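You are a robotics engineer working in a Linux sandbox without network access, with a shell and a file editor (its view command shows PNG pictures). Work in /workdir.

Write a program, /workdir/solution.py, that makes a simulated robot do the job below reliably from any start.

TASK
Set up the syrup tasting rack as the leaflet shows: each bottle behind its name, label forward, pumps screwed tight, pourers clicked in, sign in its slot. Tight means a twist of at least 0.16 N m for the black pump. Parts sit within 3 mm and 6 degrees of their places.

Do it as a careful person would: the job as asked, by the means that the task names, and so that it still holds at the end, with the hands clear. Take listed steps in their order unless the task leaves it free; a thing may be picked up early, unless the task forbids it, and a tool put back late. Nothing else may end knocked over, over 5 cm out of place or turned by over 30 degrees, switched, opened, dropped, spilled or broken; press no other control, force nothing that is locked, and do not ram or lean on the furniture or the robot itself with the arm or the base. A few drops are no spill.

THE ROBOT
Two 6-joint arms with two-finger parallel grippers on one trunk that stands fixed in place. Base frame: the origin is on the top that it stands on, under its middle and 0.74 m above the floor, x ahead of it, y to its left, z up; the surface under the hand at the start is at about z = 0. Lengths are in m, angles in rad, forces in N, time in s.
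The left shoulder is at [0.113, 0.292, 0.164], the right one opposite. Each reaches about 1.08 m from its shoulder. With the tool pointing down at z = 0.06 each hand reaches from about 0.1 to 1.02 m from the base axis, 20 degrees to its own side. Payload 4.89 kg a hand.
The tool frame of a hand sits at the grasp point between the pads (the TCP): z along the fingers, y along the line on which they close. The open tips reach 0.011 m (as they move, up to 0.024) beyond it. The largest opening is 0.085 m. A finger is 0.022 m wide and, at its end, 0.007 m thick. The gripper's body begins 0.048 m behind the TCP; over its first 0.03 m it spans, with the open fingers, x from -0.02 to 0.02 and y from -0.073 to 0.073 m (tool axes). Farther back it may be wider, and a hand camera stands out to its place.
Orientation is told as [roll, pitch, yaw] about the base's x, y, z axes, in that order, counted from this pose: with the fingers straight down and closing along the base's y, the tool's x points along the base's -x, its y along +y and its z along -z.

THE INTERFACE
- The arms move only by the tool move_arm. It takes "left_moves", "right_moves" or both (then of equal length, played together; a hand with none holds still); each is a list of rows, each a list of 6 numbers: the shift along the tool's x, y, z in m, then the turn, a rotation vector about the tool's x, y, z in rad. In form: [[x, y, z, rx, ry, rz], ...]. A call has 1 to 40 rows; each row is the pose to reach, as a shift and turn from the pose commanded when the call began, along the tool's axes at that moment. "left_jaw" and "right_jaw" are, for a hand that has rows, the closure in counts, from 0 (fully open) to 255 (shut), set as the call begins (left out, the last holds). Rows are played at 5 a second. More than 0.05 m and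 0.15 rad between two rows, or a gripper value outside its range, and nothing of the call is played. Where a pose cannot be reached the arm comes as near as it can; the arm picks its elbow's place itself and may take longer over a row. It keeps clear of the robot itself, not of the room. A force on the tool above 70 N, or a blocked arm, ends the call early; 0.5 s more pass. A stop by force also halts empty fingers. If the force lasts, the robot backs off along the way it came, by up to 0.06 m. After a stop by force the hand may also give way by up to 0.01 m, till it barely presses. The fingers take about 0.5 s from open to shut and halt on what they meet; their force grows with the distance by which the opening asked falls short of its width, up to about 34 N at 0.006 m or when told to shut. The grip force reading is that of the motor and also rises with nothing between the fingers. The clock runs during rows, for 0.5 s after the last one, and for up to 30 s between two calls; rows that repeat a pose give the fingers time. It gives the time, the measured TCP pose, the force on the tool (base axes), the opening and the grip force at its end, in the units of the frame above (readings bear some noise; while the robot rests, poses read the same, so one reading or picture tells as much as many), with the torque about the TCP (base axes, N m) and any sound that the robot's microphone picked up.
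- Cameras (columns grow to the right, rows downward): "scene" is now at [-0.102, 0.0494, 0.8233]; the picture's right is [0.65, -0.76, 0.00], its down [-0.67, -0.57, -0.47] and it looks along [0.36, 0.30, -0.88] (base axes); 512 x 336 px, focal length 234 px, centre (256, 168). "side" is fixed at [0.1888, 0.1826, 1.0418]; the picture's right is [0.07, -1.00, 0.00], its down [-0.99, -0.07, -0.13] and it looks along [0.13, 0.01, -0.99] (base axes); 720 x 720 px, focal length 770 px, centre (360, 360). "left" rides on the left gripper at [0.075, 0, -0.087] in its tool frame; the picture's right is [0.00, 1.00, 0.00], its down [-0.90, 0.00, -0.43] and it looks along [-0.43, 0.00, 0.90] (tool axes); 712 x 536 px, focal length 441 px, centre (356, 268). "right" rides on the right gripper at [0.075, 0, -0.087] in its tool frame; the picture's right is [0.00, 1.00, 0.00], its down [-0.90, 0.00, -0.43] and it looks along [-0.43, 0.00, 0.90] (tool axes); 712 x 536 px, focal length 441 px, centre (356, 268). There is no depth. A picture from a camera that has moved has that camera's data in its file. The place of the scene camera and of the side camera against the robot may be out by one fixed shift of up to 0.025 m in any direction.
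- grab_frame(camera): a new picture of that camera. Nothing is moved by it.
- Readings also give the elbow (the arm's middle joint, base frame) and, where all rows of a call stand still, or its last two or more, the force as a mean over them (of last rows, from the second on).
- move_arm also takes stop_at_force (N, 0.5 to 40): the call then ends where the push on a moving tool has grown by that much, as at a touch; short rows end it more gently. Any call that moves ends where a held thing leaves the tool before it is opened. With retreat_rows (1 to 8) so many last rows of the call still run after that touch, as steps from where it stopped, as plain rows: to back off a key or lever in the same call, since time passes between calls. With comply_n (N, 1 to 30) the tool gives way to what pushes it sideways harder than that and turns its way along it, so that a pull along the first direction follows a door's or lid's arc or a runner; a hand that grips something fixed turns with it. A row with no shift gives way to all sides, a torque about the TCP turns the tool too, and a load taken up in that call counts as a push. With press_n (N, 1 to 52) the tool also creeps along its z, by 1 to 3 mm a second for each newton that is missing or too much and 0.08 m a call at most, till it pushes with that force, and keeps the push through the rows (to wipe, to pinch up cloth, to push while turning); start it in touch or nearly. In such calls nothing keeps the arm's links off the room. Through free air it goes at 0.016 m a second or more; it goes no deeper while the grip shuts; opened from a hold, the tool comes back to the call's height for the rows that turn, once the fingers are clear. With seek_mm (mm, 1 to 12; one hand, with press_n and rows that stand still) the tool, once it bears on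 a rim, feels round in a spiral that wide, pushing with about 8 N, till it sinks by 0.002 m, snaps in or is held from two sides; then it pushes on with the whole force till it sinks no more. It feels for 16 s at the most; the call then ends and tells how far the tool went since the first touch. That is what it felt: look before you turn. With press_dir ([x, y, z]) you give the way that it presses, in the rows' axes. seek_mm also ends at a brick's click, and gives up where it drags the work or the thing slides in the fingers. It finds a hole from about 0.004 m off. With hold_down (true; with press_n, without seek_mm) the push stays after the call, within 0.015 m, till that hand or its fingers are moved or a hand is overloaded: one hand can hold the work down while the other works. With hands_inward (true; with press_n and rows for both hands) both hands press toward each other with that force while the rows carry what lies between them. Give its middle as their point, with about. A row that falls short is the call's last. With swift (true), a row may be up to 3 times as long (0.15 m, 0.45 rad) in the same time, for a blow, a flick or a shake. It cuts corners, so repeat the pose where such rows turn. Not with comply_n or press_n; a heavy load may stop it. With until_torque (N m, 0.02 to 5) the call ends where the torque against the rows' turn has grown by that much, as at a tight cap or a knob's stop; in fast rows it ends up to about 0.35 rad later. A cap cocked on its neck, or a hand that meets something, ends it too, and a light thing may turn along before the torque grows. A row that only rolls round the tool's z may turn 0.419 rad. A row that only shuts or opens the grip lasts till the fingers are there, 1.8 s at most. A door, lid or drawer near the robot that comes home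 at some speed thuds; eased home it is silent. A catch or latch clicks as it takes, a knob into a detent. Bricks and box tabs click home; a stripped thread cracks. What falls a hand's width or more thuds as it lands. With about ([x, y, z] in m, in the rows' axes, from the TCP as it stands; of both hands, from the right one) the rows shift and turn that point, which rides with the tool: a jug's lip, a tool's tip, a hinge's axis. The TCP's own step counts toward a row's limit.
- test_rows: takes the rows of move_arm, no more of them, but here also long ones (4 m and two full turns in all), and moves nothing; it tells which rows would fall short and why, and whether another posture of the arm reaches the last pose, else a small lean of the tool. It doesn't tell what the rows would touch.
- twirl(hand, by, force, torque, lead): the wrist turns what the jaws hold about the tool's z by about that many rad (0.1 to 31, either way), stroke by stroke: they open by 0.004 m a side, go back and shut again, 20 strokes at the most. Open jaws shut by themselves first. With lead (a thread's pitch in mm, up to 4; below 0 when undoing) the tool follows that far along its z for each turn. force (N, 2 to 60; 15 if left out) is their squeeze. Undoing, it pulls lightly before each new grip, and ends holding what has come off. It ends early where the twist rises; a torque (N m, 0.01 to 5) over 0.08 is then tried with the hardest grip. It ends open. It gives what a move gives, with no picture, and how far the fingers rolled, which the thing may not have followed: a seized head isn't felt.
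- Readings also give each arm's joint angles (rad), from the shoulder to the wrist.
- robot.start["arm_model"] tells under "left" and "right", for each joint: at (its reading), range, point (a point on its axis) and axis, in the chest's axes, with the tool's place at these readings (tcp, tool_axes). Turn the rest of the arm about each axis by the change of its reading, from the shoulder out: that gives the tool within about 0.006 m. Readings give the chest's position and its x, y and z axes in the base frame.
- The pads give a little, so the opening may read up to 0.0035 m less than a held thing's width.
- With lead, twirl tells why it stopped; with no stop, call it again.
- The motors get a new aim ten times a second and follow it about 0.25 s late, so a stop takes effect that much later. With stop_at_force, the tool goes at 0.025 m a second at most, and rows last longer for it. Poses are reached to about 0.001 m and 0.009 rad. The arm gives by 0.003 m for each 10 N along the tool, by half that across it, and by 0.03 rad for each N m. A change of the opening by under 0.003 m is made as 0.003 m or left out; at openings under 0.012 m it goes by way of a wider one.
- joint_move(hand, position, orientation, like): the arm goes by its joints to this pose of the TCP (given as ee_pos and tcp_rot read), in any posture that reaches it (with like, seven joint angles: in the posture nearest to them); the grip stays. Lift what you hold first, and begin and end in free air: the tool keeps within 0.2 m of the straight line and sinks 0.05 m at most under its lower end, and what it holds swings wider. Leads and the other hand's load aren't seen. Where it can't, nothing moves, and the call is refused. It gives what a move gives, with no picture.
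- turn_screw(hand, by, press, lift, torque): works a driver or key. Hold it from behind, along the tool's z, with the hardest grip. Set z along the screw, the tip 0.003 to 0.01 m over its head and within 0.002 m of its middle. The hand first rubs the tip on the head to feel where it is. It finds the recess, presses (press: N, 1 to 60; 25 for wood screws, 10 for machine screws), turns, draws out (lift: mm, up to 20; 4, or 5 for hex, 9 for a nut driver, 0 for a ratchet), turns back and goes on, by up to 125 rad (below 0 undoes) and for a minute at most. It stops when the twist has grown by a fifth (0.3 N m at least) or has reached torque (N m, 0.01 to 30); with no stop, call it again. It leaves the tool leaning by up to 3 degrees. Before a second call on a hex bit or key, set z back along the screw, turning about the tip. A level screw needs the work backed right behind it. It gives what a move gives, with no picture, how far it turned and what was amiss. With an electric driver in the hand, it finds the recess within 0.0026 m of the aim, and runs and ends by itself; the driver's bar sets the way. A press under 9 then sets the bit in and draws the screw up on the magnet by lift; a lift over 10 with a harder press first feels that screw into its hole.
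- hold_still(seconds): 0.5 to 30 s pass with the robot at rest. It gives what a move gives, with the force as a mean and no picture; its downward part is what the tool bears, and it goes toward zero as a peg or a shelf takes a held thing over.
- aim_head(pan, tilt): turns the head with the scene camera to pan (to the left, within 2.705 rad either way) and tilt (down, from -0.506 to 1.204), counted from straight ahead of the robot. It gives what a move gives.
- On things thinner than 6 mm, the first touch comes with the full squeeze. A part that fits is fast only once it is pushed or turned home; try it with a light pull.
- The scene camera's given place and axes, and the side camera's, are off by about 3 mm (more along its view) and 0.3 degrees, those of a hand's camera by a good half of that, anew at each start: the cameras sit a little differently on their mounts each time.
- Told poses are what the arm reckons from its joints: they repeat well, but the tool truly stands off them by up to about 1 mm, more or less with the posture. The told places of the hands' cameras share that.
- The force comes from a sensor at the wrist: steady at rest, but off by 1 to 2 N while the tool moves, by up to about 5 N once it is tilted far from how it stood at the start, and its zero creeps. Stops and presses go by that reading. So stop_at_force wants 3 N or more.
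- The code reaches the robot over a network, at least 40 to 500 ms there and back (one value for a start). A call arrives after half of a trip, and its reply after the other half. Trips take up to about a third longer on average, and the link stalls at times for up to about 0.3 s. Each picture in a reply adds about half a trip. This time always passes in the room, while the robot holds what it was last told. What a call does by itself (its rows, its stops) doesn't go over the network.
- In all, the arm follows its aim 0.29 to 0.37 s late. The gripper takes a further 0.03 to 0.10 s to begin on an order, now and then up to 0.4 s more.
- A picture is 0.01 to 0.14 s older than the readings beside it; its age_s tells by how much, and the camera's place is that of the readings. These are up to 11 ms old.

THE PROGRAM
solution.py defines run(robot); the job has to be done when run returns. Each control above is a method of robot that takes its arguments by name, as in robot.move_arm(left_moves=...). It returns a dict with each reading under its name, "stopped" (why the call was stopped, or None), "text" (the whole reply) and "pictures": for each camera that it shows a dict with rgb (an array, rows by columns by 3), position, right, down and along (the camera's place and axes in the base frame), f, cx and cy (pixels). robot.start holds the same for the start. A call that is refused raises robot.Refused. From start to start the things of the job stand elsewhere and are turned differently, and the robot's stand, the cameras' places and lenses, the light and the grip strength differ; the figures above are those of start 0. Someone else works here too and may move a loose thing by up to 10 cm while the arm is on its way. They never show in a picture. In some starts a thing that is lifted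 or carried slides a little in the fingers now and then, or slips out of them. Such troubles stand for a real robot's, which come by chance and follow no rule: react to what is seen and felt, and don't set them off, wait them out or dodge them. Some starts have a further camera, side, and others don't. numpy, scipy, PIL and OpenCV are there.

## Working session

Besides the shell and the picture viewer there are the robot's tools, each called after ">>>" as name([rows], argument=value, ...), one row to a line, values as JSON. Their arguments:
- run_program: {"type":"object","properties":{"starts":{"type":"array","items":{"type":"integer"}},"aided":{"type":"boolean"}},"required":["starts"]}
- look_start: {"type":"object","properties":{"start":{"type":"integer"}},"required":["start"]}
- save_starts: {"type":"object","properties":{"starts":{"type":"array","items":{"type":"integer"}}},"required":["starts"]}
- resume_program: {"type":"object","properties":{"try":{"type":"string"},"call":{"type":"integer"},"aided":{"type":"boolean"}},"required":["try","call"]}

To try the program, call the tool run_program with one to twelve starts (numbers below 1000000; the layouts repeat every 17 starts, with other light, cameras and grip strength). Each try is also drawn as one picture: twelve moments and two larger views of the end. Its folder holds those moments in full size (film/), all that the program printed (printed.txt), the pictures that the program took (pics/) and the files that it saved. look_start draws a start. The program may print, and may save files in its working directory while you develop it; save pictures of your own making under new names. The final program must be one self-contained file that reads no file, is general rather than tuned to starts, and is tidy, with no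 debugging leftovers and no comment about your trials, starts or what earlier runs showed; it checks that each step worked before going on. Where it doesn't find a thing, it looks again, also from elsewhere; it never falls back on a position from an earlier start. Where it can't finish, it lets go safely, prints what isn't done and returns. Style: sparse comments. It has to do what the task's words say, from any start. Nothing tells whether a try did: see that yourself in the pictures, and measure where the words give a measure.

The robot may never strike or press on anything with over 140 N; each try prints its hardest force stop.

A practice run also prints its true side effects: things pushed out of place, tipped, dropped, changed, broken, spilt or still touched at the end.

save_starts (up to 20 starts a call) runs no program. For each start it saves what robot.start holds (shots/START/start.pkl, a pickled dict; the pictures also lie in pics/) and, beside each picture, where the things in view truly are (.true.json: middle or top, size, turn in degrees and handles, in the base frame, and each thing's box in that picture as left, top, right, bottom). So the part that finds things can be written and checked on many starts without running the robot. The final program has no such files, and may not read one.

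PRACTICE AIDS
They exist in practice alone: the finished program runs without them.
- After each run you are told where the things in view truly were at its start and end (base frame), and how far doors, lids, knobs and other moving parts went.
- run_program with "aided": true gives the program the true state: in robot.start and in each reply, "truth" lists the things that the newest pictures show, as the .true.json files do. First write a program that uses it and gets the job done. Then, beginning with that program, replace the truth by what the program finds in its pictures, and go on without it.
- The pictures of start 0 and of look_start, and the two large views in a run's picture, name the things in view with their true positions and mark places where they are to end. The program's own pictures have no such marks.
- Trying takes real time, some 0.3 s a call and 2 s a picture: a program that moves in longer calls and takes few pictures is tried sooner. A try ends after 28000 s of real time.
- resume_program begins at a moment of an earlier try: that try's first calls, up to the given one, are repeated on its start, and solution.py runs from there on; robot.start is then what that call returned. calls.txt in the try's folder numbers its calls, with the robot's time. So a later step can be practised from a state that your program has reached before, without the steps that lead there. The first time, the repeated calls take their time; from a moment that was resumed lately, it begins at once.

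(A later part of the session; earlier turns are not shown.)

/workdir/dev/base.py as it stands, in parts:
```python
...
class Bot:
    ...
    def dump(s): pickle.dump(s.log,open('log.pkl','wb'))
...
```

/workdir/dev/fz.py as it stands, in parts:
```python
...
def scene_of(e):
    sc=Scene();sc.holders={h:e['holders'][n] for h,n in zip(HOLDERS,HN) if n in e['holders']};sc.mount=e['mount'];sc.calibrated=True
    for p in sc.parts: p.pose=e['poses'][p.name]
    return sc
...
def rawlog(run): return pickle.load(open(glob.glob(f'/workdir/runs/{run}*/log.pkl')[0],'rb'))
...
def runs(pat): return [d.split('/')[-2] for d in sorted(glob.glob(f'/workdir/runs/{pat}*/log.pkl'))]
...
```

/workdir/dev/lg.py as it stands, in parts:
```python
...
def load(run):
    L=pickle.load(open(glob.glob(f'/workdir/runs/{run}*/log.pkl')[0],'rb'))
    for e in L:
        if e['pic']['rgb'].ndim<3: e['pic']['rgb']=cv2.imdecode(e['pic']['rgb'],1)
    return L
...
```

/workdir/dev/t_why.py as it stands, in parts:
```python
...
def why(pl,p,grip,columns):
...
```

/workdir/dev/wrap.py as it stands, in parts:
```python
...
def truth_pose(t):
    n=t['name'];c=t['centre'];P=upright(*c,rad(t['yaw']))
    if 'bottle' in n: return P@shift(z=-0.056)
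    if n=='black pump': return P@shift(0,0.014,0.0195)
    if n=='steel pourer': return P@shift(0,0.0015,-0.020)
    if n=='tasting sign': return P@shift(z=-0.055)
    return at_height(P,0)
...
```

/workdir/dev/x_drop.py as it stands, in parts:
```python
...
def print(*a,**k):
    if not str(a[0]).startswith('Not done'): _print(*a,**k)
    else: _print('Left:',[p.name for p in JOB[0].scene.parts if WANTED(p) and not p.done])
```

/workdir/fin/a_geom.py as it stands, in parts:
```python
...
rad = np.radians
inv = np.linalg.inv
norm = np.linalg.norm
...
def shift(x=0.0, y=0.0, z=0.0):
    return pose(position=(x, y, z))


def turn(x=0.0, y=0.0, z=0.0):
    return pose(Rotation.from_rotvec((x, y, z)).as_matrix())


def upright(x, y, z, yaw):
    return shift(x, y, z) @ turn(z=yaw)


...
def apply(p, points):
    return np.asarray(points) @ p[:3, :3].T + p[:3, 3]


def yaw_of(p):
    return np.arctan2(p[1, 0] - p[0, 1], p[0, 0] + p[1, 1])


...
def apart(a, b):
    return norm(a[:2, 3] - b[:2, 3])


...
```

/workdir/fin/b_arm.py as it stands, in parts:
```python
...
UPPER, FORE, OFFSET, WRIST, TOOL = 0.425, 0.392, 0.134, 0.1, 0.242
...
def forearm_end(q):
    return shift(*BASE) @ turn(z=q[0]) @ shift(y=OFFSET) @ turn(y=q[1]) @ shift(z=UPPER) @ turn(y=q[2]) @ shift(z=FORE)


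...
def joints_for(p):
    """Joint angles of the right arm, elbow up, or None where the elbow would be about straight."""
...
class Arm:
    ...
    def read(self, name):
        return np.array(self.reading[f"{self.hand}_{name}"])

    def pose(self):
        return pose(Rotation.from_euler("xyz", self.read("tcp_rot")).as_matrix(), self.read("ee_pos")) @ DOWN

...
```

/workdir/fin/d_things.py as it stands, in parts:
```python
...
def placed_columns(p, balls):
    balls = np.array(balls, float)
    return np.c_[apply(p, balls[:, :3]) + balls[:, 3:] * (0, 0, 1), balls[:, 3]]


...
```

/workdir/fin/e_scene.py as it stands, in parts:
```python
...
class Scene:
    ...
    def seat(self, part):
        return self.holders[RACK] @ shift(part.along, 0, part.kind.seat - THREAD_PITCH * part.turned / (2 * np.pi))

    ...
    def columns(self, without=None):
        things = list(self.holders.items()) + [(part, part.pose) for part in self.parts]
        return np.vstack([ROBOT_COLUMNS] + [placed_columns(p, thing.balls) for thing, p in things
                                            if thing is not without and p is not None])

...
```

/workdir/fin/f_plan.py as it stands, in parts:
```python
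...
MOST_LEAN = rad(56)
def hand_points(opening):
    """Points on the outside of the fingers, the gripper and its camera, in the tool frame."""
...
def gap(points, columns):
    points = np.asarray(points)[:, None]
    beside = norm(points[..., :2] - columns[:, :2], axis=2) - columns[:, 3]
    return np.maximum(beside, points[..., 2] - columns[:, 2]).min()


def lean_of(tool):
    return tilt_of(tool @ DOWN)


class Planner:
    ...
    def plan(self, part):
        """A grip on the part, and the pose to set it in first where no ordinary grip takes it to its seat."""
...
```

>>> run_program(starts=[141,142,143,144,145,146,147,148], aided=true)

```text
start 141: the program ran to its end; ended at 444 s after 220 calls; force stops 0; side effects: none; picture: runs/028_start141/film.png
truly, at the start (base frame, m): tasting rack middle [0.194, 0.216, 0.02], turned -131.0 degrees; rose sample bottle middle [0.371, 0.194, 0.056], turned 142.0 degrees; mint sample bottle middle [0.412, 0.082, 0.056], turned -141.0 degrees; mango sample bottle middle [0.28, 0.152, 0.056], turned -145.0 degrees; blueberry sample bottle middle [0.436, 0.313, 0.056], turned -141.0 degrees; caramel sample bottle middle [0.468, 0.155, 0.056], turned -157.0 degrees; tasting sign middle [0.117, -0.061, 0.061], turned -126.0 degrees; black pump middle [0.34, 0.026, 0.084], turned 45.0 degrees; black pump middle [0.292, -0.022, 0.084], turned 45.0 degrees; black pump middle [0.244, -0.07, 0.084], turned 45.0 degrees; steel pourer middle [0.229, 0.078, 0.045], turned -135.0 degrees; steel pourer middle [0.182, 0.032, 0.045], turned -135.0 degrees; leaflet middle [0.561, -0.017, 0.133], turned -136.0 degrees; pump stand middle [0.282, -0.012, 0.052], turned -45.0 degrees; pourer block middle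 [0.207, 0.054, 0.013], turned -135.0 degrees; sign rest middle [0.117, -0.061, 0.013], turned -126.0 degrees
truly, at the end (base frame, m): tasting rack middle [0.194, 0.216, 0.02], turned -131.0 degrees; rose sample bottle middle [0.311, 0.352, 0.066], turned -131.0 degrees; mint sample bottle middle [0.264, 0.298, 0.066], turned -130.0 degrees; mango sample bottle middle [0.218, 0.244, 0.066], turned -131.0 degrees; blueberry sample bottle middle [0.17, 0.189, 0.066], turned -131.0 degrees; caramel sample bottle middle [0.123, 0.135, 0.066], turned -131.0 degrees; tasting sign middle [0.117, -0.061, 0.061], turned -126.0 degrees; black pump middle [0.34, 0.026, 0.084], turned 45.0 degrees; black pump middle [0.292, -0.022, 0.084], turned 45.0 degrees; black pump middle [0.244, -0.07, 0.084], turned 45.0 degrees; steel pourer middle [0.229, 0.078, 0.045], turned -135.0 degrees; steel pourer middle [0.182, 0.032, 0.045], turned -135.0 degrees; pump stand middle [0.282, -0.012, 0.052], turned -45.0 degrees; pourer block middle [0.207, 0.054, 0.013], turned -135.0 degrees; leaflet middle [0.561, -0.017, 0.133], turned -136.0 degrees
rose: injected
caramel: injected
Left: []
t 443.6 calls 220 pics 42 failed lowers 0

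start 142: the program ran to its end; ended at 508 s after 300 calls; force stops 0; side effects: none; picture: runs/028_start142/film.png
truly, at the start (base frame, m): tasting rack middle [0.192, 0.228, 0.02], turned -122.0 degrees; rose sample bottle middle [0.415, 0.255, 0.056], turned -126.0 degrees; mint sample bottle middle [0.446, 0.13, 0.056], turned -162.0 degrees; mango sample bottle middle [0.361, 0.188, 0.056], turned -138.0 degrees; blueberry sample bottle middle [0.509, 0.357, 0.056], turned -150.0 degrees; caramel sample bottle middle [0.517, 0.246, 0.056], turned -132.0 degrees; tasting sign middle [0.174, 0.001, 0.061], turned -135.0 degrees; black pump middle [0.382, -0.008, 0.084], turned 36.0 degrees; black pump middle [0.327, -0.048, 0.084], turned 36.0 degrees; black pump middle [0.271, -0.088, 0.084], turned 36.0 degrees; steel pourer middle [0.297, 0.128, 0.045], turned -129.0 degrees; steel pourer middle [0.256, 0.077, 0.045], turned -129.0 degrees; pump stand middle [0.318, -0.037, 0.052], turned -54.0 degrees; leaflet middle [0.621, -0.001, 0.133], turned -135.0 degrees; pourer block middle [0.278, 0.101, 0.013], turned -129.0 degrees; sign rest middle [0.174, 0.001, 0.013], turned -135.0 degrees
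truly, at the end (base frame, m): tasting rack middle [0.192, 0.228, 0.02], turned -122.0 degrees; rose sample bottle middle [0.287, 0.381, 0.066], turned -122.0 degrees; mint sample bottle middle [0.248, 0.32, 0.066], turned -122.0 degrees; mango sample bottle middle [0.211, 0.259, 0.066], turned -122.0 degrees; blueberry sample bottle middle [0.172, 0.197, 0.066], turned -122.0 degrees; caramel sample bottle middle [0.133, 0.137, 0.066], turned -122.0 degrees; tasting sign middle [0.174, 0.001, 0.061], turned -135.0 degrees; black pump middle [0.382, -0.008, 0.084], turned 36.0 degrees; black pump middle [0.327, -0.048, 0.084], turned 36.0 degrees; black pump middle [0.271, -0.088, 0.084], turned 36.0 degrees; steel pourer middle [0.297, 0.128, 0.045], turned -129.0 degrees; steel pourer middle [0.256, 0.077, 0.045], turned -129.0 degrees; pourer block middle [0.278, 0.101, 0.013], turned -129.0 degrees; pump stand middle [0.318, -0.037, 0.052], turned -54.0 degrees; sign rest middle [0.174, 0.001, 0.013], turned -135.0 degrees; leaflet middle [0.621, -0.001, 0.133], turned -135.0 degrees
mint: injected
blueberry: injected
Left: []
t 508.4 calls 300 pics 63 failed lowers 0

start 143: the program ran to its end; ended at 376 s after 231 calls; force stops 0; side effects: none; picture: runs/028_start143/film.png
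truly, at the start (base frame, m): tasting rack middle [0.197, 0.287, 0.02], turned -130.0 degrees; rose sample bottle middle [0.389, 0.277, 0.056], turned -137.0 degrees; mint sample bottle middle [0.452, 0.197, 0.056], turned -139.0 degrees; mango sample bottle middle [0.304, 0.242, 0.056], turned -126.0 degrees; blueberry sample bottle middle [0.444, 0.36, 0.056], turned -140.0 degrees; caramel sample bottle middle [0.513, 0.288, 0.056], turned -129.0 degrees; tasting sign middle [0.182, 0.002, 0.061], turned -149.0 degrees; black pump middle [0.371, 0.134, 0.084], turned 83.0 degrees; black pump middle [0.362, 0.066, 0.084], turned 83.0 degrees; black pump middle [0.354, -0.001, 0.084], turned 83.0 degrees; steel pourer middle [0.245, 0.188, 0.045], turned -139.0 degrees; steel pourer middle [0.196, 0.144, 0.045], turned -139.0 degrees; leaflet middle [0.621, 0.054, 0.133], turned -135.0 degrees; pump stand middle [0.348, 0.068, 0.052], turned -7.0 degrees; pourer block middle [0.222, 0.165, 0.013], turned -139.0 degrees
truly, at the end (base frame, m): tasting rack middle [0.197, 0.287, 0.02], turned -130.0 degrees; rose sample bottle middle [0.312, 0.425, 0.066], turned -130.0 degrees; mint sample bottle middle [0.266, 0.37, 0.066], turned -130.0 degrees; mango sample bottle middle [0.22, 0.315, 0.066], turned -130.0 degrees; blueberry sample bottle middle [0.174, 0.26, 0.066], turned -130.0 degrees; caramel sample bottle middle [0.127, 0.205, 0.066], turned -130.0 degrees; tasting sign middle [0.182, 0.002, 0.061], turned -149.0 degrees; black pump middle [0.371, 0.134, 0.084], turned 83.0 degrees; black pump middle [0.362, 0.066, 0.084], turned 83.0 degrees; black pump middle [0.354, -0.001, 0.084], turned 83.0 degrees; steel pourer middle [0.245, 0.188, 0.045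], turned -139.0 degrees; steel pourer middle [0.196, 0.144, 0.045], turned -139.0 degrees; pump stand middle [0.348, 0.068, 0.052], turned -7.0 degrees; pourer block middle [0.222, 0.165, 0.013], turned -139.0 degrees; sign rest middle [0.182, 0.002, 0.013], turned -149.0 degrees; leaflet middle [0.621, 0.054, 0.133], turned -135.0 degrees
mango: injected
blueberry: injected
Left: []
t 376.0 calls 231 pics 44 failed lowers 0

start 144: the program ran to its end; ended at 422 s after 268 calls; force stops 0; side effects: none; picture: runs/028_start144/film.png
truly, at the start (base frame, m): tasting rack middle [0.18, 0.242, 0.02], turned -133.0 degrees; rose sample bottle middle [0.397, 0.294, 0.056], turned -136.0 degrees; mint sample bottle middle [0.451, 0.168, 0.056], turned -134.0 degrees; mango sample bottle middle [0.364, 0.224, 0.056], turned -127.0 degrees; blueberry sample bottle middle [0.463, 0.418, 0.056], turned -152.0 degrees; caramel sample bottle middle [0.483, 0.271, 0.056], turned 92.0 degrees; tasting sign middle [0.135, 0.022, 0.061], turned -111.0 degrees; black pump middle [0.4, 0.094, 0.084], turned 45.0 degrees; black pump middle [0.351, 0.046, 0.084], turned 45.0 degrees; black pump middle [0.303, -0.002, 0.084], turned 45.0 degrees; steel pourer middle [0.253, 0.19, 0.045], turned -126.0 degrees; steel pourer middle [0.214, 0.137, 0.045], turned -126.0 degrees; leaflet middle [0.621, 0.1, 0.133], turned -133.0 degrees; pump stand middle [0.341, 0.056, 0.052], turned -45.0 degrees; pourer block middle [0.235, 0.162, 0.013], turned -126.0 degrees
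truly, at the end (base frame, m): tasting rack middle [0.18, 0.242, 0.02], turned -133.0 degrees; rose sample bottle middle [0.304, 0.373, 0.066], turned -133.0 degrees; mint sample bottle middle [0.255, 0.321, 0.066], turned -133.0 degrees; mango sample bottle middle [0.204, 0.269, 0.066], turned -133.0 degrees; blueberry sample bottle middle [0.156, 0.216, 0.066], turned -134.0 degrees; caramel sample bottle middle [0.106, 0.163, 0.066], turned -133.0 degrees; tasting sign middle [0.135, 0.022, 0.061], turned -111.0 degrees; black pump middle [0.4, 0.094, 0.084], turned 45.0 degrees; black pump middle [0.351, 0.046, 0.084], turned 45.0 degrees; black pump middle [0.303, -0.002, 0.084], turned 45.0 degrees; steel pourer middle [0.253, 0.19, 0.045], turned -126.0 degrees; steel pourer middle [0.214, 0.137, 0.045], turned -126.0 degrees; pump stand middle [0.341, 0.056, 0.052], turned -45.0 degrees; pourer block middle [0.235, 0.162, 0.013], turned -126.0 degrees; leaflet middle [0.621, 0.1, 0.133], turned -133.0 degrees; sign rest middle [0.135, 0.022, 0.013], turned -111.0 degrees
rose: injected
blueberry: injected
Left: []
t 422.4 calls 268 pics 51 failed lowers 0

start 145: the program ran to its end; ended at 653 s after 346 calls; force stops 0; side effects: none; picture: runs/028_start145/film.png
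truly, at the start (base frame, m): tasting rack middle [0.218, 0.285, 0.02], turned -148.0 degrees; rose sample bottle middle [0.432, 0.271, 0.056], turned -135.0 degrees; mint sample bottle middle [0.423, 0.101, 0.056], turned 165.0 degrees; mango sample bottle middle [0.358, 0.188, 0.056], turned -135.0 degrees; blueberry sample bottle middle [0.48, 0.336, 0.056], turned -124.0 degrees; caramel sample bottle middle [0.515, 0.162, 0.056], turned -126.0 degrees; tasting sign middle [0.19, 0.043, 0.061], turned -129.0 degrees; black pump middle [0.293, 0.008, 0.084], turned 54.0 degrees; black pump middle [0.254, -0.048, 0.084], turned 54.0 degrees; black pump middle [0.214, -0.103, 0.084], turned 54.0 degrees; steel pourer middle [0.297, 0.152, 0.045], turned -134.0 degrees; steel pourer middle [0.251, 0.105, 0.045], turned -134.0 degrees; leaflet middle [0.605, -0.001, 0.133], turned -125.0 degrees; pump stand middle [0.242, -0.039, 0.052], turned -36.0 degrees; pourer block middle [0.275, 0.127, 0.013], turned -134.0 degrees; sign rest middle [0.19, 0.043, 0.013], turned -129.0 degrees
truly, at the end (base frame, m): tasting rack middle [0.218, 0.285, 0.02], turned -148.0 degrees; rose sample bottle middle [0.37, 0.382, 0.066], turned -148.0 degrees; mint sample bottle middle [0.309, 0.343, 0.066], turned -148.0 degrees; mango sample bottle middle [0.249, 0.304, 0.066], turned -147.0 degrees; blueberry sample bottle middle [0.187, 0.266, 0.066], turned -148.0 degrees; caramel sample bottle middle [0.127, 0.228, 0.066], turned -147.0 degrees; tasting sign middle [0.19, 0.043, 0.061], turned -129.0 degrees; black pump middle [0.293, 0.008, 0.084], turned 54.0 degrees; black pump middle [0.254, -0.048, 0.084], turned 54.0 degrees; black pump middle [0.214, -0.103, 0.084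], turned 54.0 degrees; steel pourer middle [0.297, 0.152, 0.045], turned -134.0 degrees; steel pourer middle [0.251, 0.105, 0.045], turned -134.0 degrees; pourer block middle [0.275, 0.127, 0.013], turned -134.0 degrees; sign rest middle [0.19, 0.043, 0.013], turned -129.0 degrees; pump stand middle [0.242, -0.039, 0.052], turned -36.0 degrees; leaflet middle [0.605, -0.001, 0.133], turned -125.0 degrees
mango: injected
blueberry: injected
Left: []
t 653.4 calls 346 pics 71 failed lowers 0

start 146: the program ran to its end; ended at 333 s after 218 calls; force stops 0; side effects: none; picture: runs/028_start146/film.png
truly, at the start (base frame, m): tasting rack middle [0.22, 0.274, 0.02], turned -145.0 degrees; rose sample bottle middle [0.397, 0.267, 0.056], turned -129.0 degrees; mint sample bottle middle [0.457, 0.168, 0.056], turned 69.0 degrees; mango sample bottle middle [0.347, 0.215, 0.056], turned -130.0 degrees; blueberry sample bottle middle [0.473, 0.329, 0.056], turned -145.0 degrees; caramel sample bottle middle [0.557, 0.198, 0.056], turned -141.0 degrees; tasting sign middle [0.147, -0.014, 0.061], turned -138.0 degrees; black pump middle [0.39, 0.096, 0.084], turned 68.0 degrees; black pump middle [0.364, 0.033, 0.084], turned 68.0 degrees; black pump middle [0.339, -0.03, 0.084], turned 68.0 degrees; steel pourer middle [0.3, 0.143, 0.045], turned -135.0 degrees; steel pourer middle [0.253, 0.096, 0.045], turned -135.0 degrees; pump stand middle [0.351, 0.038, 0.052], turned -22.0 degrees; leaflet middle [0.588, -0.062, 0.133], turned -133.0 degrees; pourer block middle [0.277, 0.118, 0.013], turned -135.0 degrees; sign rest middle [0.147, -0.014, 0.013], turned -138.0 degrees
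truly, at the end (base frame, m): tasting rack middle [0.22, 0.274, 0.02], turned -145.0 degrees; rose sample bottle middle [0.369, 0.377, 0.066], turned -145.0 degrees; mint sample bottle middle [0.31, 0.335, 0.066], turned -145.0 degrees; mango sample bottle middle [0.25, 0.294, 0.066], turned -145.0 degrees; blueberry sample bottle middle [0.19, 0.254, 0.066], turned -146.0 degrees; caramel sample bottle middle [0.131, 0.212, 0.066], turned -145.0 degrees; tasting sign middle [0.147, -0.014, 0.061], turned -138.0 degrees; black pump middle [0.39, 0.096, 0.084], turned 68.0 degrees; black pump middle [0.364, 0.033, 0.084], turned 68.0 degrees; black pump middle [0.339, -0.03, 0.084], turned 68.0 degrees; steel pourer middle [0.3, 0.143, 0.045], turned -135.0 degrees; steel pourer middle [0.253, 0.096, 0.045], turned -135.0 degrees; pourer block middle [0.277, 0.118, 0.013], turned -135.0 degrees; pump stand middle [0.351, 0.038, 0.052], turned -22.0 degrees; sign rest middle [0.147, -0.014, 0.013], turned -138.0 degrees; leaflet middle [0.588, -0.062, 0.133], turned -133.0 degrees
rose: injected
caramel: injected
Left: []
t 332.8 calls 218 pics 42 failed lowers 0

start 147: the program ran to its end; ended at 900 s after 416 calls; force stops 0; side effects: none; picture: runs/028_start147/film.png
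truly, at the start (base frame, m): tasting rack middle [0.2, 0.231, 0.02], turned -139.0 degrees; rose sample bottle middle [0.426, 0.267, 0.056], turned -120.0 degrees; mint sample bottle middle [0.467, 0.165, 0.056], turned 177.0 degrees; mango sample bottle middle [0.367, 0.205, 0.056], turned -143.0 degrees; blueberry sample bottle middle [0.449, 0.442, 0.056], turned -112.0 degrees; caramel sample bottle middle [0.507, 0.237, 0.056], turned -125.0 degrees; tasting sign middle [0.161, 0.001, 0.061], turned -135.0 degrees; black pump middle [0.326, 0.007, 0.084], turned 42.0 degrees; black pump middle [0.275, -0.038, 0.084], turned 42.0 degrees; black pump middle [0.225, -0.083, 0.084], turned 42.0 degrees; steel pourer middle [0.289, 0.155, 0.045], turned -137.0 degrees; steel pourer middle [0.24, 0.11, 0.045], turned -137.0 degrees; leaflet middle [0.572, 0.016, 0.133], turned -139.0 degrees; pump stand middle [0.266, -0.027, 0.052], turned -48.0 degrees; pourer block middle [0.266, 0.132, 0.013], turned -137.0 degrees; sign rest middle [0.161, 0.001, 0.013], turned -135.0 degrees
truly, at the end (base frame, m): tasting rack middle [0.2, 0.231, 0.02], turned -139.0 degrees; rose sample bottle middle [0.336, 0.349, 0.066], turned -140.0 degrees; mint sample bottle middle [0.282, 0.301, 0.066], turned -139.0 degrees; mango sample bottle middle [0.227, 0.254, 0.066], turned -140.0 degrees; blueberry sample bottle middle [0.173, 0.208, 0.066], turned -139.0 degrees; caramel sample bottle middle [0.118, 0.161, 0.066], turned -140.0 degrees; tasting sign middle [0.161, 0.001, 0.061], turned -135.0 degrees; black pump middle [0.326, 0.007, 0.084], turned 42.0 degrees; black pump middle [0.275, -0.038, 0.084], turned 42.0 degrees; black pump middle [0.225, -0.083, 0.084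], turned 42.0 degrees; steel pourer middle [0.289, 0.155, 0.045], turned -137.0 degrees; steel pourer middle [0.24, 0.11, 0.045], turned -137.0 degrees; pourer block middle [0.266, 0.132, 0.013], turned -137.0 degrees; pump stand middle [0.266, -0.027, 0.052], turned -48.0 degrees; leaflet middle [0.572, 0.016, 0.133], turned -139.0 degrees; sign rest middle [0.161, 0.001, 0.013], turned -135.0 degrees
rose: injected
caramel: stopped in row 2 (right hand): the held thing left the tool; the commanded pose is now the measured one
Left: []
t 899.5 calls 416 pics 86 failed lowers 0

start 148: the program ran to its end; ended at 1717 s after 796 calls; force stops 0; side effects: none; picture: runs/028_start148/film.png
truly, at the start (base frame, m): tasting rack middle [0.208, 0.196, 0.02], turned -134.0 degrees; rose sample bottle middle [0.435, 0.274, 0.056], turned 13.0 degrees; mint sample bottle middle [0.489, 0.159, 0.056], turned -123.0 degrees; mango sample bottle middle [0.377, 0.18, 0.056], turned -118.0 degrees; blueberry sample bottle middle [0.409, 0.375, 0.056], turned 118.0 degrees; caramel sample bottle middle [0.53, 0.381, 0.056], turned 88.0 degrees; tasting sign middle [0.191, -0.014, 0.061], turned -142.0 degrees; black pump middle [0.408, 0.065, 0.084], turned 45.0 degrees; black pump middle [0.359, 0.017, 0.084], turned 45.0 degrees; black pump middle [0.311, -0.031, 0.084], turned 45.0 degrees; steel pourer middle [0.321, 0.116, 0.045], turned -143.0 degrees; steel pourer middle [0.268, 0.076, 0.045], turned -143.0 degrees; pump stand middle [0.349, 0.027, 0.052], turned -45.0 degrees; leaflet middle [0.588, -0.017, 0.133], turned -124.0 degrees; pourer block middle [0.295, 0.095, 0.013], turned -143.0 degrees; sign rest middle [0.191, -0.014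, 0.013], turned -142.0 degrees
truly, at the end (base frame, m): tasting rack middle [0.208, 0.196, 0.02], turned -134.0 degrees; rose sample bottle middle [0.332, 0.325, 0.066], turned -134.0 degrees; mint sample bottle middle [0.283, 0.274, 0.066], turned -134.0 degrees; mango sample bottle middle [0.343, 0.116, 0.025], turned 52.0 degrees; blueberry sample bottle middle [0.464, 0.258, 0.025], turned 52.0 degrees; caramel sample bottle middle [0.133, 0.118, 0.066], turned -134.0 degrees; tasting sign middle [0.189, -0.016, 0.061], turned -139.0 degrees; black pump middle [0.408, 0.065, 0.084], turned 45.0 degrees; black pump middle [0.359, 0.017, 0.084], turned 45.0 degrees; black pump middle [0.311, -0.031, 0.084], turned 45.0 degrees; steel pourer middle [0.27, 0.091, 0.045], turned -121.0 degrees; steel pourer middle [0.219, 0.049, 0.045], turned -126.0 degrees; pump stand middle [0.349, 0.027, 0.052], turned -45.0 degrees; pourer block middle [0.246, 0.07, 0.013], turned -141.0 degrees; leaflet middle [0.544, 0.018, 0.133], turned -134.0 degrees; sign rest middle [0.188, -0.017, 0.013], turned -139.0 degrees
mango: injected
blueberry: injected
mango: the hand cannot get at it
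mango: the hand cannot get at it
blueberry: the hand met something
mango: the hand cannot get at it
blueberry: the hand met something
mango: the hand cannot get at it
blueberry: the hand met something
mango: the hand cannot get at it
blueberry: the hand met something
mango: the hand cannot get at it
blueberry: the hand met something
Left: ['mango', 'blueberry']
t 1716.7 calls 796 pics 205 failed lowers 0
```

```bash
cd /workdir && cat > dev/rec.sh <<'E'
#!/bin/sh
# rec.sh run lines : recovery events
grep -E "DROP|fallen \[\(|plan|raised|left the|lower False|call.*stopped.*(blocked|70)" /workdir/runs/$1*/events.txt | grep -v "take raised" | sed -e 's/array//g; s/update 4 //; s/move_arm stopped in//; s/  */ /g' | cut -c1-170 | head -${2:-20}
E
chmod +x dev/rec.sh; for s in 142 144 145 147; do echo "### $s"; dev/rec.sh 028_start$s; done; echo "### 148"; dev/rec.sh 028_start148 22; grep -B1 -A0 "take raised the hand met" runs/028_start148/events.txt | head -5 | cut -c1-200
```

```text
### 142
 113.0 DROP mint [445.4 130.4 243.7]
 302.4 plan grip [ 1.8 1. 117.8 -2.6 9.8 29.9] lean 9 9 goal [434. 272.6 0. ] 0
 424.8 DROP blueberry [433.3 272.6 215.4]
### 144
 124.4 DROP rose [396.2 294.1 247.7]
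 201.7 plan grip [ -0.5 2. 117.8 -9.2 7. 104.7] lean 10 9 goal [467.2 219.3 0. ] 0
 217.3 plan grip [ 2. 0.5 117.8 -1.3 9.9 15. ] lean 10 9 goal [349.3 203.1 0. ] 0
 303.8 DROP blueberry [348.5 203.4 205. ]
### 145
 104.6 DROP mango [355.9 187. 227.3]
 232.6 DROP blueberry [477.9 336.3 245.5]
 313.1 missing [] fallen [('blueberry', ([513.4, 418.2, 22.5]), ([0.6, 0.8, 0. ]))] pic 40
 376.4 plan grip [ 10.4 -0. 29. 155.9 -0. 90. ] lean 31 31 goal [508.5 211.8 25.2] 88
 493.5 missing [] fallen [('blueberry', ([506.1, 211.9, 23. ]), ([-1. , 0.1, 0. ]))] pic 58
 493.5 plan grip [ 8.5 -0. 60.5 68.9 -0. 166.3] lean 43 45 goal [513.2 162. 0. ] 0
 555.0 call 288 row 9 (right hand): the force on the tool changed by as muc [] [509.3 170.2 62.2] [0.3, -1.2, -0.3]
### 147
 172.9 DROP rose [426.4 267.2 269.9]
 263.2 call 135 row 2 (right hand): the held thing left the tool; the comma [] [506.8 237.2 223.1] [0.7, -0.3, -0.7]
 354.0 missing [] fallen [('caramel', ([492.3, 217.7, 24.5]), ([-0.5, -0.9, 0. ]))] pic 39
 354.0 plan grip [ 3.1 0. 117.6 0. 15. 0. ] lean 15 14 goal [378.6 160.6 0. ] 0
 520.9 missing [] fallen [('caramel', ([492.9, 217.4, 24.2]), ([-0.5, -0.9, 0. ]))] pic 53
 625.3 plan grip [ 0. 12. 52. -69.3 69.3 69.3] lean 2 2 goal [543.7 238. 25.6] 89
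 740.7 missing [] fallen [('caramel', ([542.5, 238.4, 24.3]), ([-1., -0., 0.]))] pic 74
 740.7 plan grip [ -8.5 0. 60.5 0. -45. 0. ] lean 44 45 goal [506.7 237.6 0. ] 0
### 148
 64.8 DROP mango [377.2 180.2 213.3]
 203.0 DROP blueberry [289.6 267.3 289.1]
 284.6 missing [] fallen [('mango', ([376.2, 161.4, 24.7]), ([-0.6, -0.8, 0. ])), ('blueberry', ([503.6, 204.5, 24.9]), ([-0.9, -0.4, 0. ]))] pic 36
 284.6 plan grip [ -1.5 1.5 117.8 -11.8 4.9 134.6] lean 10 9 goal [434.7 275.2 0. ] 0
 418.9 missing [] fallen [('mango', ([377.3, 160.3, 24.7]), ([-0.6, -0.8, 0. ])), ('blueberry', ([503.4, 204.7, 25.1]), ([-0.9, -0.4, -0. ]))] pic 49
 480.9 plan raised the hand cannot get at it
 553.2 missing [] fallen [('mango', ([376.6, 161.4, 26.2]), ([-0.6, -0.8, 0. ])), ('blueberry', ([503.5, 205.2, 25.7]), ([-0.9, -0.4, -0. ]))] pic 66
 553.2 plan grip [ 0. 12. 52. -69.3 -69.3 -69.3] lean 0 0 goal [419.2 291.3 26. ] 90
 694.4 missing [] fallen [('mango', ([376.4, 161.1, 24.8]), ([-0.6, -0.8, 0. ])), ('blueberry', ([419.5, 293. , 23.6]), ([ 0.8, -0.6, 0. ]))] pic 80
 694.4 plan raised the hand cannot get at it
 788.3 missing [] fallen [('mango', ([377.3, 160.4, 25.1]), ([-0.6, -0.8, 0. ])), ('blueberry', ([419.4, 292.8, 23.1]), ([ 0.8, -0.6, 0. ]))] pic 92
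 788.3 plan grip [ 0. 8.5 60.5 -35.2 -35.2 -84.9] lean 43 45 goal [489.2 160.8 0. ] 0
 824.1 call 402 row 10 (right hand): the arm was blocked (forearm on someth [] [522. 219.9 122.3] [0.2, 1.8, 0.6]
 902.3 missing [] fallen [('mango', ([376.6, 161.4, 25.9]), ([-0.6, -0.8, -0. ])), ('blueberry', ([419.7, 293.2, 23.2]), ([ 0.8, -0.6, 0. ]))] pic 106
 902.3 plan raised the hand cannot get at it
1003.1 missing [] fallen [('mango', ([376.2, 161.2, 25.5]), ([-0.6, -0.8, 0. ])), ('blueberry', ([419.3, 292.9, 24.1]), ([ 0.8, -0.6, 0. ]))] pic 119
1003.1 plan grip [ 0. 8.5 60.5 -35.2 -35.2 -84.9] lean 44 45 goal [489.2 160.8 0. ] 0
1039.3 call 497 row 11 (right hand): the arm was blocked (forearm on someth [] [522.8 221.2 115.8] [-0.3, 2.1, 0.2]
1112.3 missing [] fallen [('mango', ([377.3, 160.4, 25.2]), ([-0.6, -0.8, 0. ])), ('blueberry', ([419.5, 292.9, 23.2]), ([ 0.8, -0.6, 0. ]))] pic 132
1112.3 plan raised the hand cannot get at it
1213.0 missing [] fallen [('mango', ([376.9, 161.1, 26.1]), ([-0.6, -0.8, 0. ])), ('blueberry', ([419.6, 293.3, 23.6]), ([ 0.8, -0.6, 0. ]))] pic 145
1213.0 plan grip [ 8.5 -0. 60.5 68.9 -0. 166.3] lean 43 45 goal [489.2 160.8 0. ] 0
 824.1    call 402 move_arm stopped in row 10 (right hand): the arm was blocked (forearm on someth [] [522.  219.9 122.3] [0.2, 1.8, 0.6]
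 829.6 take raised the hand met something
--
1039.3    call 497 move_arm stopped in row 11 (right hand): the arm was blocked (forearm on someth [] [522.8 221.2 115.8] [-0.3, 2.1, 0.2]
1045.0 take raised the hand met something
```

View /workdir/runs/028_start148/film.png

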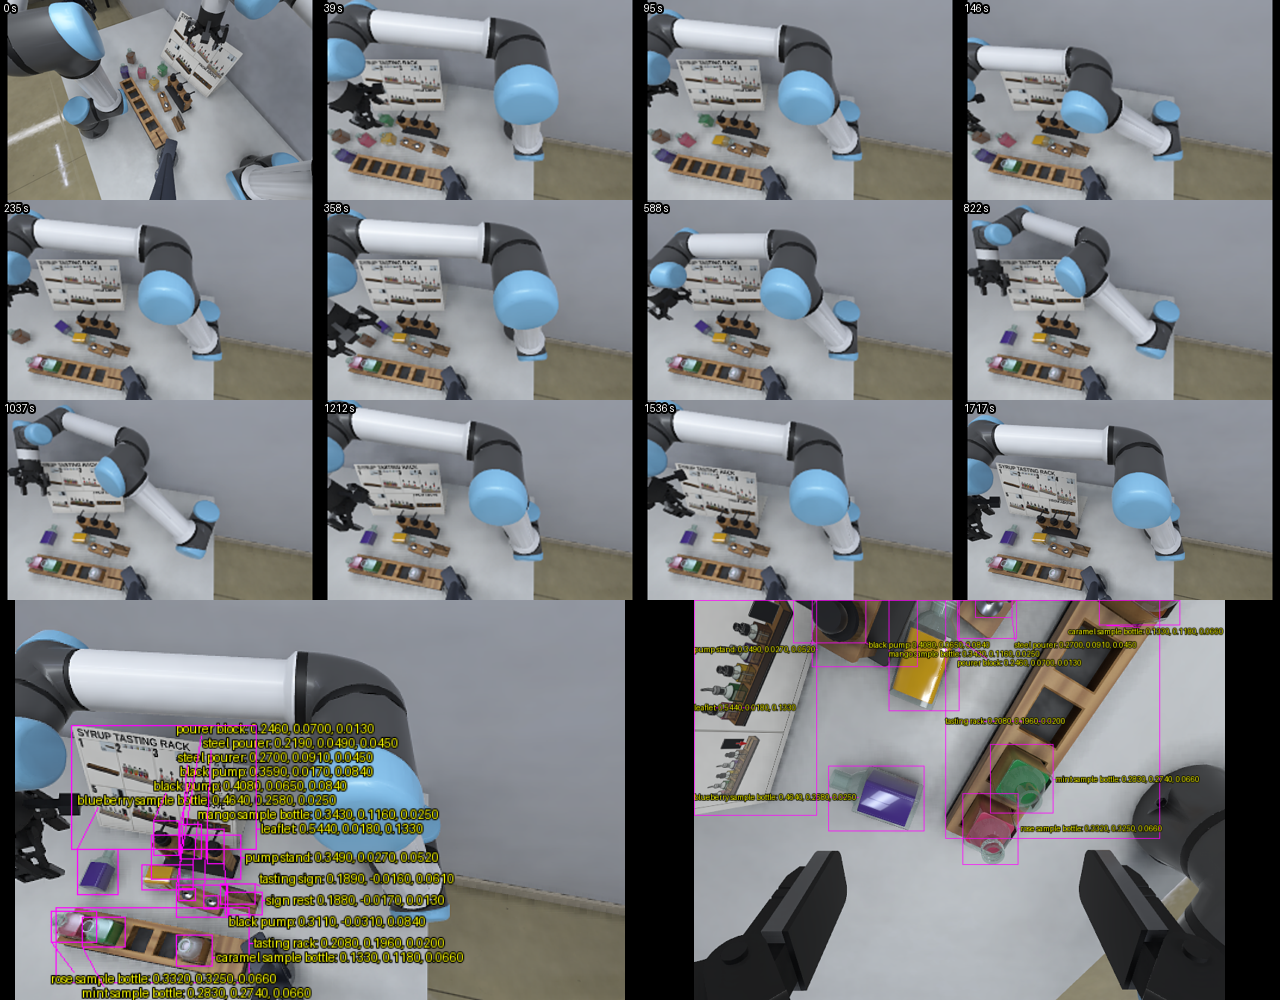

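```bash
cd /workdir && ls shots | tr '\n' ' '; cat > /tmp/a.py <<'E'
exec(open('dev/fz.py').read())
import json
seen=set()
for f in sorted(glob.glob('shots/*/pics/*scene*.true.json')+glob.glob('shots/*/pics/*side*.true.json')):
    s=int(f.split('/')[1])%17;T=json.load(open(f));T=T if isinstance(T,list) else T.get('things',T)
    l=[t for t in T if t['name']=='leaflet'];r=[t for t in T if 'rack' in t['name']]
    if not l or not r or s in seen: continue
    seen.add(s);l=l[0];R=truth_pose(r[0]);P=upright(*l['centre'],rad(l['yaw']))
    loc=inv(R)@P;rear=max(apply(inv(R),t['centre'])[1] for t in T if 'bottle' in t['name'] or t['name']=='black pump')
    print(s,np.array(l['centre'])*1000,l['yaw'],'in rack',loc[:2,3]*1000,'%.0f'%np.degrees(yaw_of(loc)),'rear %.0f'%(rear*1000),l['size'] if len(seen)==1 else '')
E
python /tmp/a.py; python - <<'E'
import cv2
a=cv2.imread('/workdir/start0/pics/000_side.png');b=cv2.imread(sorted(__import__('glob').glob('/workdir/runs/028_start148/film/*'))[2])
print(a.shape,b.shape)
E
```

```text
0 1 10 11 12 13 14 15 16 2 3 4 5 6 7 8 9 0 [698. 268. 133.] -88.0 in rack [-124.2  455.7] 13 rear 291 [0.42, 0.193, 0.265]
1 [652.  78. 133.] -143.0 in rack [-186.7  437. ] -8 rear 263 
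10 [588. -62. 133.] -133.0 in rack [-108.7  486.3] 12 rear 317 
11 [572.  16. 133.] -139.0 in rack [-139.7  406.3] 0 rear 253 
12 [588. -17. 133.] -124.0 in rack [-110.8  421.3] 10 rear 235 
13 [720.  87. 133.] -137.0 in rack [-162.3  498.3] -7 rear 271 
14 [684.  97. 133.] -134.0 in rack [-279.5  413.2] 10 rear 340 
15 [663.   9. 133.] -136.0 in rack [-242.7  452. ] 8 rear 326 
16 [620. -31. 133.] -135.0 in rack [-31.5 497.4] -11 rear 312 
2 [664.  15. 133.] -135.0 in rack [-192.5  452.8] 1 rear 307 
3 [614.   5. 133.] -143.0 in rack [-88.3 477.6] -11 rear 291 
4 [629.  53. 133.] -136.0 in rack [-190.5  479.8] 5 rear 340 
5 [561. -17. 133.] -136.0 in rack [-64.9 429.8] -5 rear 252 
6 [621.  -1. 133.] -135.0 in rack [-33.1 485.2] -13 rear 286 
7 [621.  54. 133.] -135.0 in rack [-94.1 474.6] -5 rear 305 
8 [621. 100. 133.] -133.0 in rack [-196.9  419.4] -0 rear 262 
9 [605.  -1. 133.] -125.0 in rack [-176.6  447.6] 23 rear 327 
(720, 720, 3) (400, 640, 3)
```

```bash
cd /workdir && cat > dev/t_chain.py <<'E'
exec(open('dev/t_why.py').read().split("if __name__")[0])
shard=int(sys.argv[-1]) if len(sys.argv)>1 else 0
def layouts():
    seen={}
    for r in runs('02[2-8]'):
        s=int(r.split('start')[1])%17
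        if s in seen: continue
        L=rawlog(r);t=[e for e in L if e['tag']=='take']
        if not t or any(p is None for p in t[0]['poses'].values()): continue
        lf=[x for e in L[:8] for x in e['truth'] if x['name']=='leaflet']
        e=dict(t[0]);e['pic']=None;seen[s]=(e,upright(*lf[0]['centre'][:2],0,rad(lf[0]['yaw'])))
    return seen
if not os.path.exists('cache/lay.pkl'): pickle.dump(layouts(),open('cache/lay.pkl','wb'))
LAY=pickle.load(open('cache/lay.pkl','rb'))
def true_leaflet(P): return apply(P,[(x,-.096+.096*z/.265,z) for x in np.linspace(-.21,.21,22) for z in np.linspace(0,.265,14)])
def clearance(tool,opening,pts):
    c=9
    for back in (0,.05,.1,.15):
        t=tool@shift(z=-back)
        if joints_for(t) is None: continue
        f=apply(forearm_end(joints_for(t)),[(0,0,0),(0,-OFFSET/2,0)]+[(0,-OFFSET,-z) for z in np.linspace(0,.39,10)])
        w=np.vstack([apply(t,[(0,0,-z) for z in(.12,.15,.2,TOOL)]),f])
        c=min(c,norm(w[:,None]-pts,axis=2).min()-.048,norm(apply(t,hand_points(opening))[:,None]-pts,axis=2).min()-.005)
    return c
res=Counter();rng=np.random.default_rng(1);t0=time.time()
for n,(s,(e,LF)) in enumerate(sorted(LAY.items())):
    pts=true_leaflet(LF)
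    for k in range(5):
        sc=scene_of(e);pl=Planner(sc);part=sc.parts[k];src=part.pose
        for b in sc.parts[:5]:
            if b is not part: b.pose=sc.seat(b);b.done=True
        cols=sc.columns(part)
        for _ in range(50):
            a=rng.uniform(0,6.28);p=upright(*src[:2,3],.025,a)@shift(x=rng.uniform(-.01,.06),y=rng.normal()*.01)@turn(y=np.pi/2)@turn(z=rng.integers(4)*np.pi/2)
            if all(gap([(x,y,0)],cols)>r-.012 for x,y,_,r in placed_columns(p,part.balls)) and norm(apply(p,[(0,0,0),(0,0,.06),(0,0,.11)])[:,None]-pts,axis=2).min()>.025: break
        if (n*5+k)%2!=shard: continue
        part.pose=p;steps=0;worst=9;r='loop'
        while steps<4:
            try: g,goal=pl.plan(part)
            except Trouble: r='none%d'%steps;break
            if goal is None: r='ok%d'%steps;break
            worst=min(worst,clearance(part.pose@g.tool,g.opening,pts),clearance(goal@g.tool,g.opening,pts));part.pose=goal;steps+=1
        res[r]+=1;res['hit']+=worst<0
        if r[:2]!='ok' or worst<0: print(s,part.name,p[:2,3]*1000,p[:2,2],r,'leaflet %.0f'%(worst*1000),dict(Counter(why(pl,p,g,cols) for g in part.kind.slanted if lean_of(p@g.tool)<MOST_LEAN and apart(p@g.tool,p@shift(z=.037))<.055)) if r=='none0' else '')
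print(len(LAY),dict(res),'%.0fs'%(time.time()-t0))
E
cat dev/par.sh; python dev/t_chain.py 0 | cut -c1-200
```

```text
#!/bin/sh
cd /workdir; export OMP_NUM_THREADS=1; s=$1; shift
timeout 570 python $s 0 "$@" > /tmp/a0 2>&1 & timeout 570 python $s 1 "$@" > /tmp/a1 2>&1; wait; cat /tmp/a0 /tmp/a1
0 rose [354.4 336.2] [-0.4  0.9] none0 leaflet 9000 {'hand': 18, 'reach at': 12, 'reach back9': 2, 'reach hover': 2}
1 blueberry [493.8 362.5] [0.9 0.4] ok2 leaflet -15 
2 rose [433. 217.] [ 0.4 -0.9] ok1 leaflet -25 
2 mango [408.7 142.5] [ 0.6 -0.8] none0 leaflet 9000 {'reach hover': 4, 'reach back9': 6, 'hand': 24}
2 caramel [480.1  54.7] [-0.6 -0.8] ok2 leaflet -15 
3 blueberry [457.9 351.7] [-0.7  0.7] ok2 leaflet -36 
5 blueberry [419.6 338.6] [-0.4  0.9] ok2 leaflet -19 
7 blueberry [453.7 368.9] [ 1. -0.] ok2 leaflet -40 
8 rose [408.3 303.5] [ 0.1 -1. ] ok2 leaflet -37 
8 mango [336.7 177.5] [-0.8 -0.6] none0 leaflet 9000 {'hand': 25, 'roll hover': 1, 'roll back9': 1, 'roll at': 1, 'reach hover': 4, 'reach back9': 2}
8 caramel [538.4 289. ] [0.9 0.5] ok2 leaflet -35 
10 mango [373.3 233.1] [0.8 0.6] ok2 leaflet -17 
11 blueberry [496.8 474.3] [0.8 0.6] none0 leaflet 9000 {'reach at': 28, 'wrist': 2, 'table': 4}
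12 rose [444.  254.8] [ 0.7 -0.7] ok1 leaflet -44 
12 mango [423.6 184.2] [1.  0.2] ok2 leaflet -34 
12 caramel [527.3 365.8] [1.  0.1] ok2 leaflet -43 
14 mango [364.3 211.3] [-0. -1.] none0 leaflet 9000 {'hand': 21, 'table': 5, 'reach hover': 2, 'reach back9': 4, 'roll back9': 1, 'roll at': 1}
15 blueberry [476.9 304.8] [-0.7 -0.7] ok2 leaflet -5 
17 {'none0': 5, 'hit': np.int64(13), 'ok2': 36, 'ok1': 2} 39s
```

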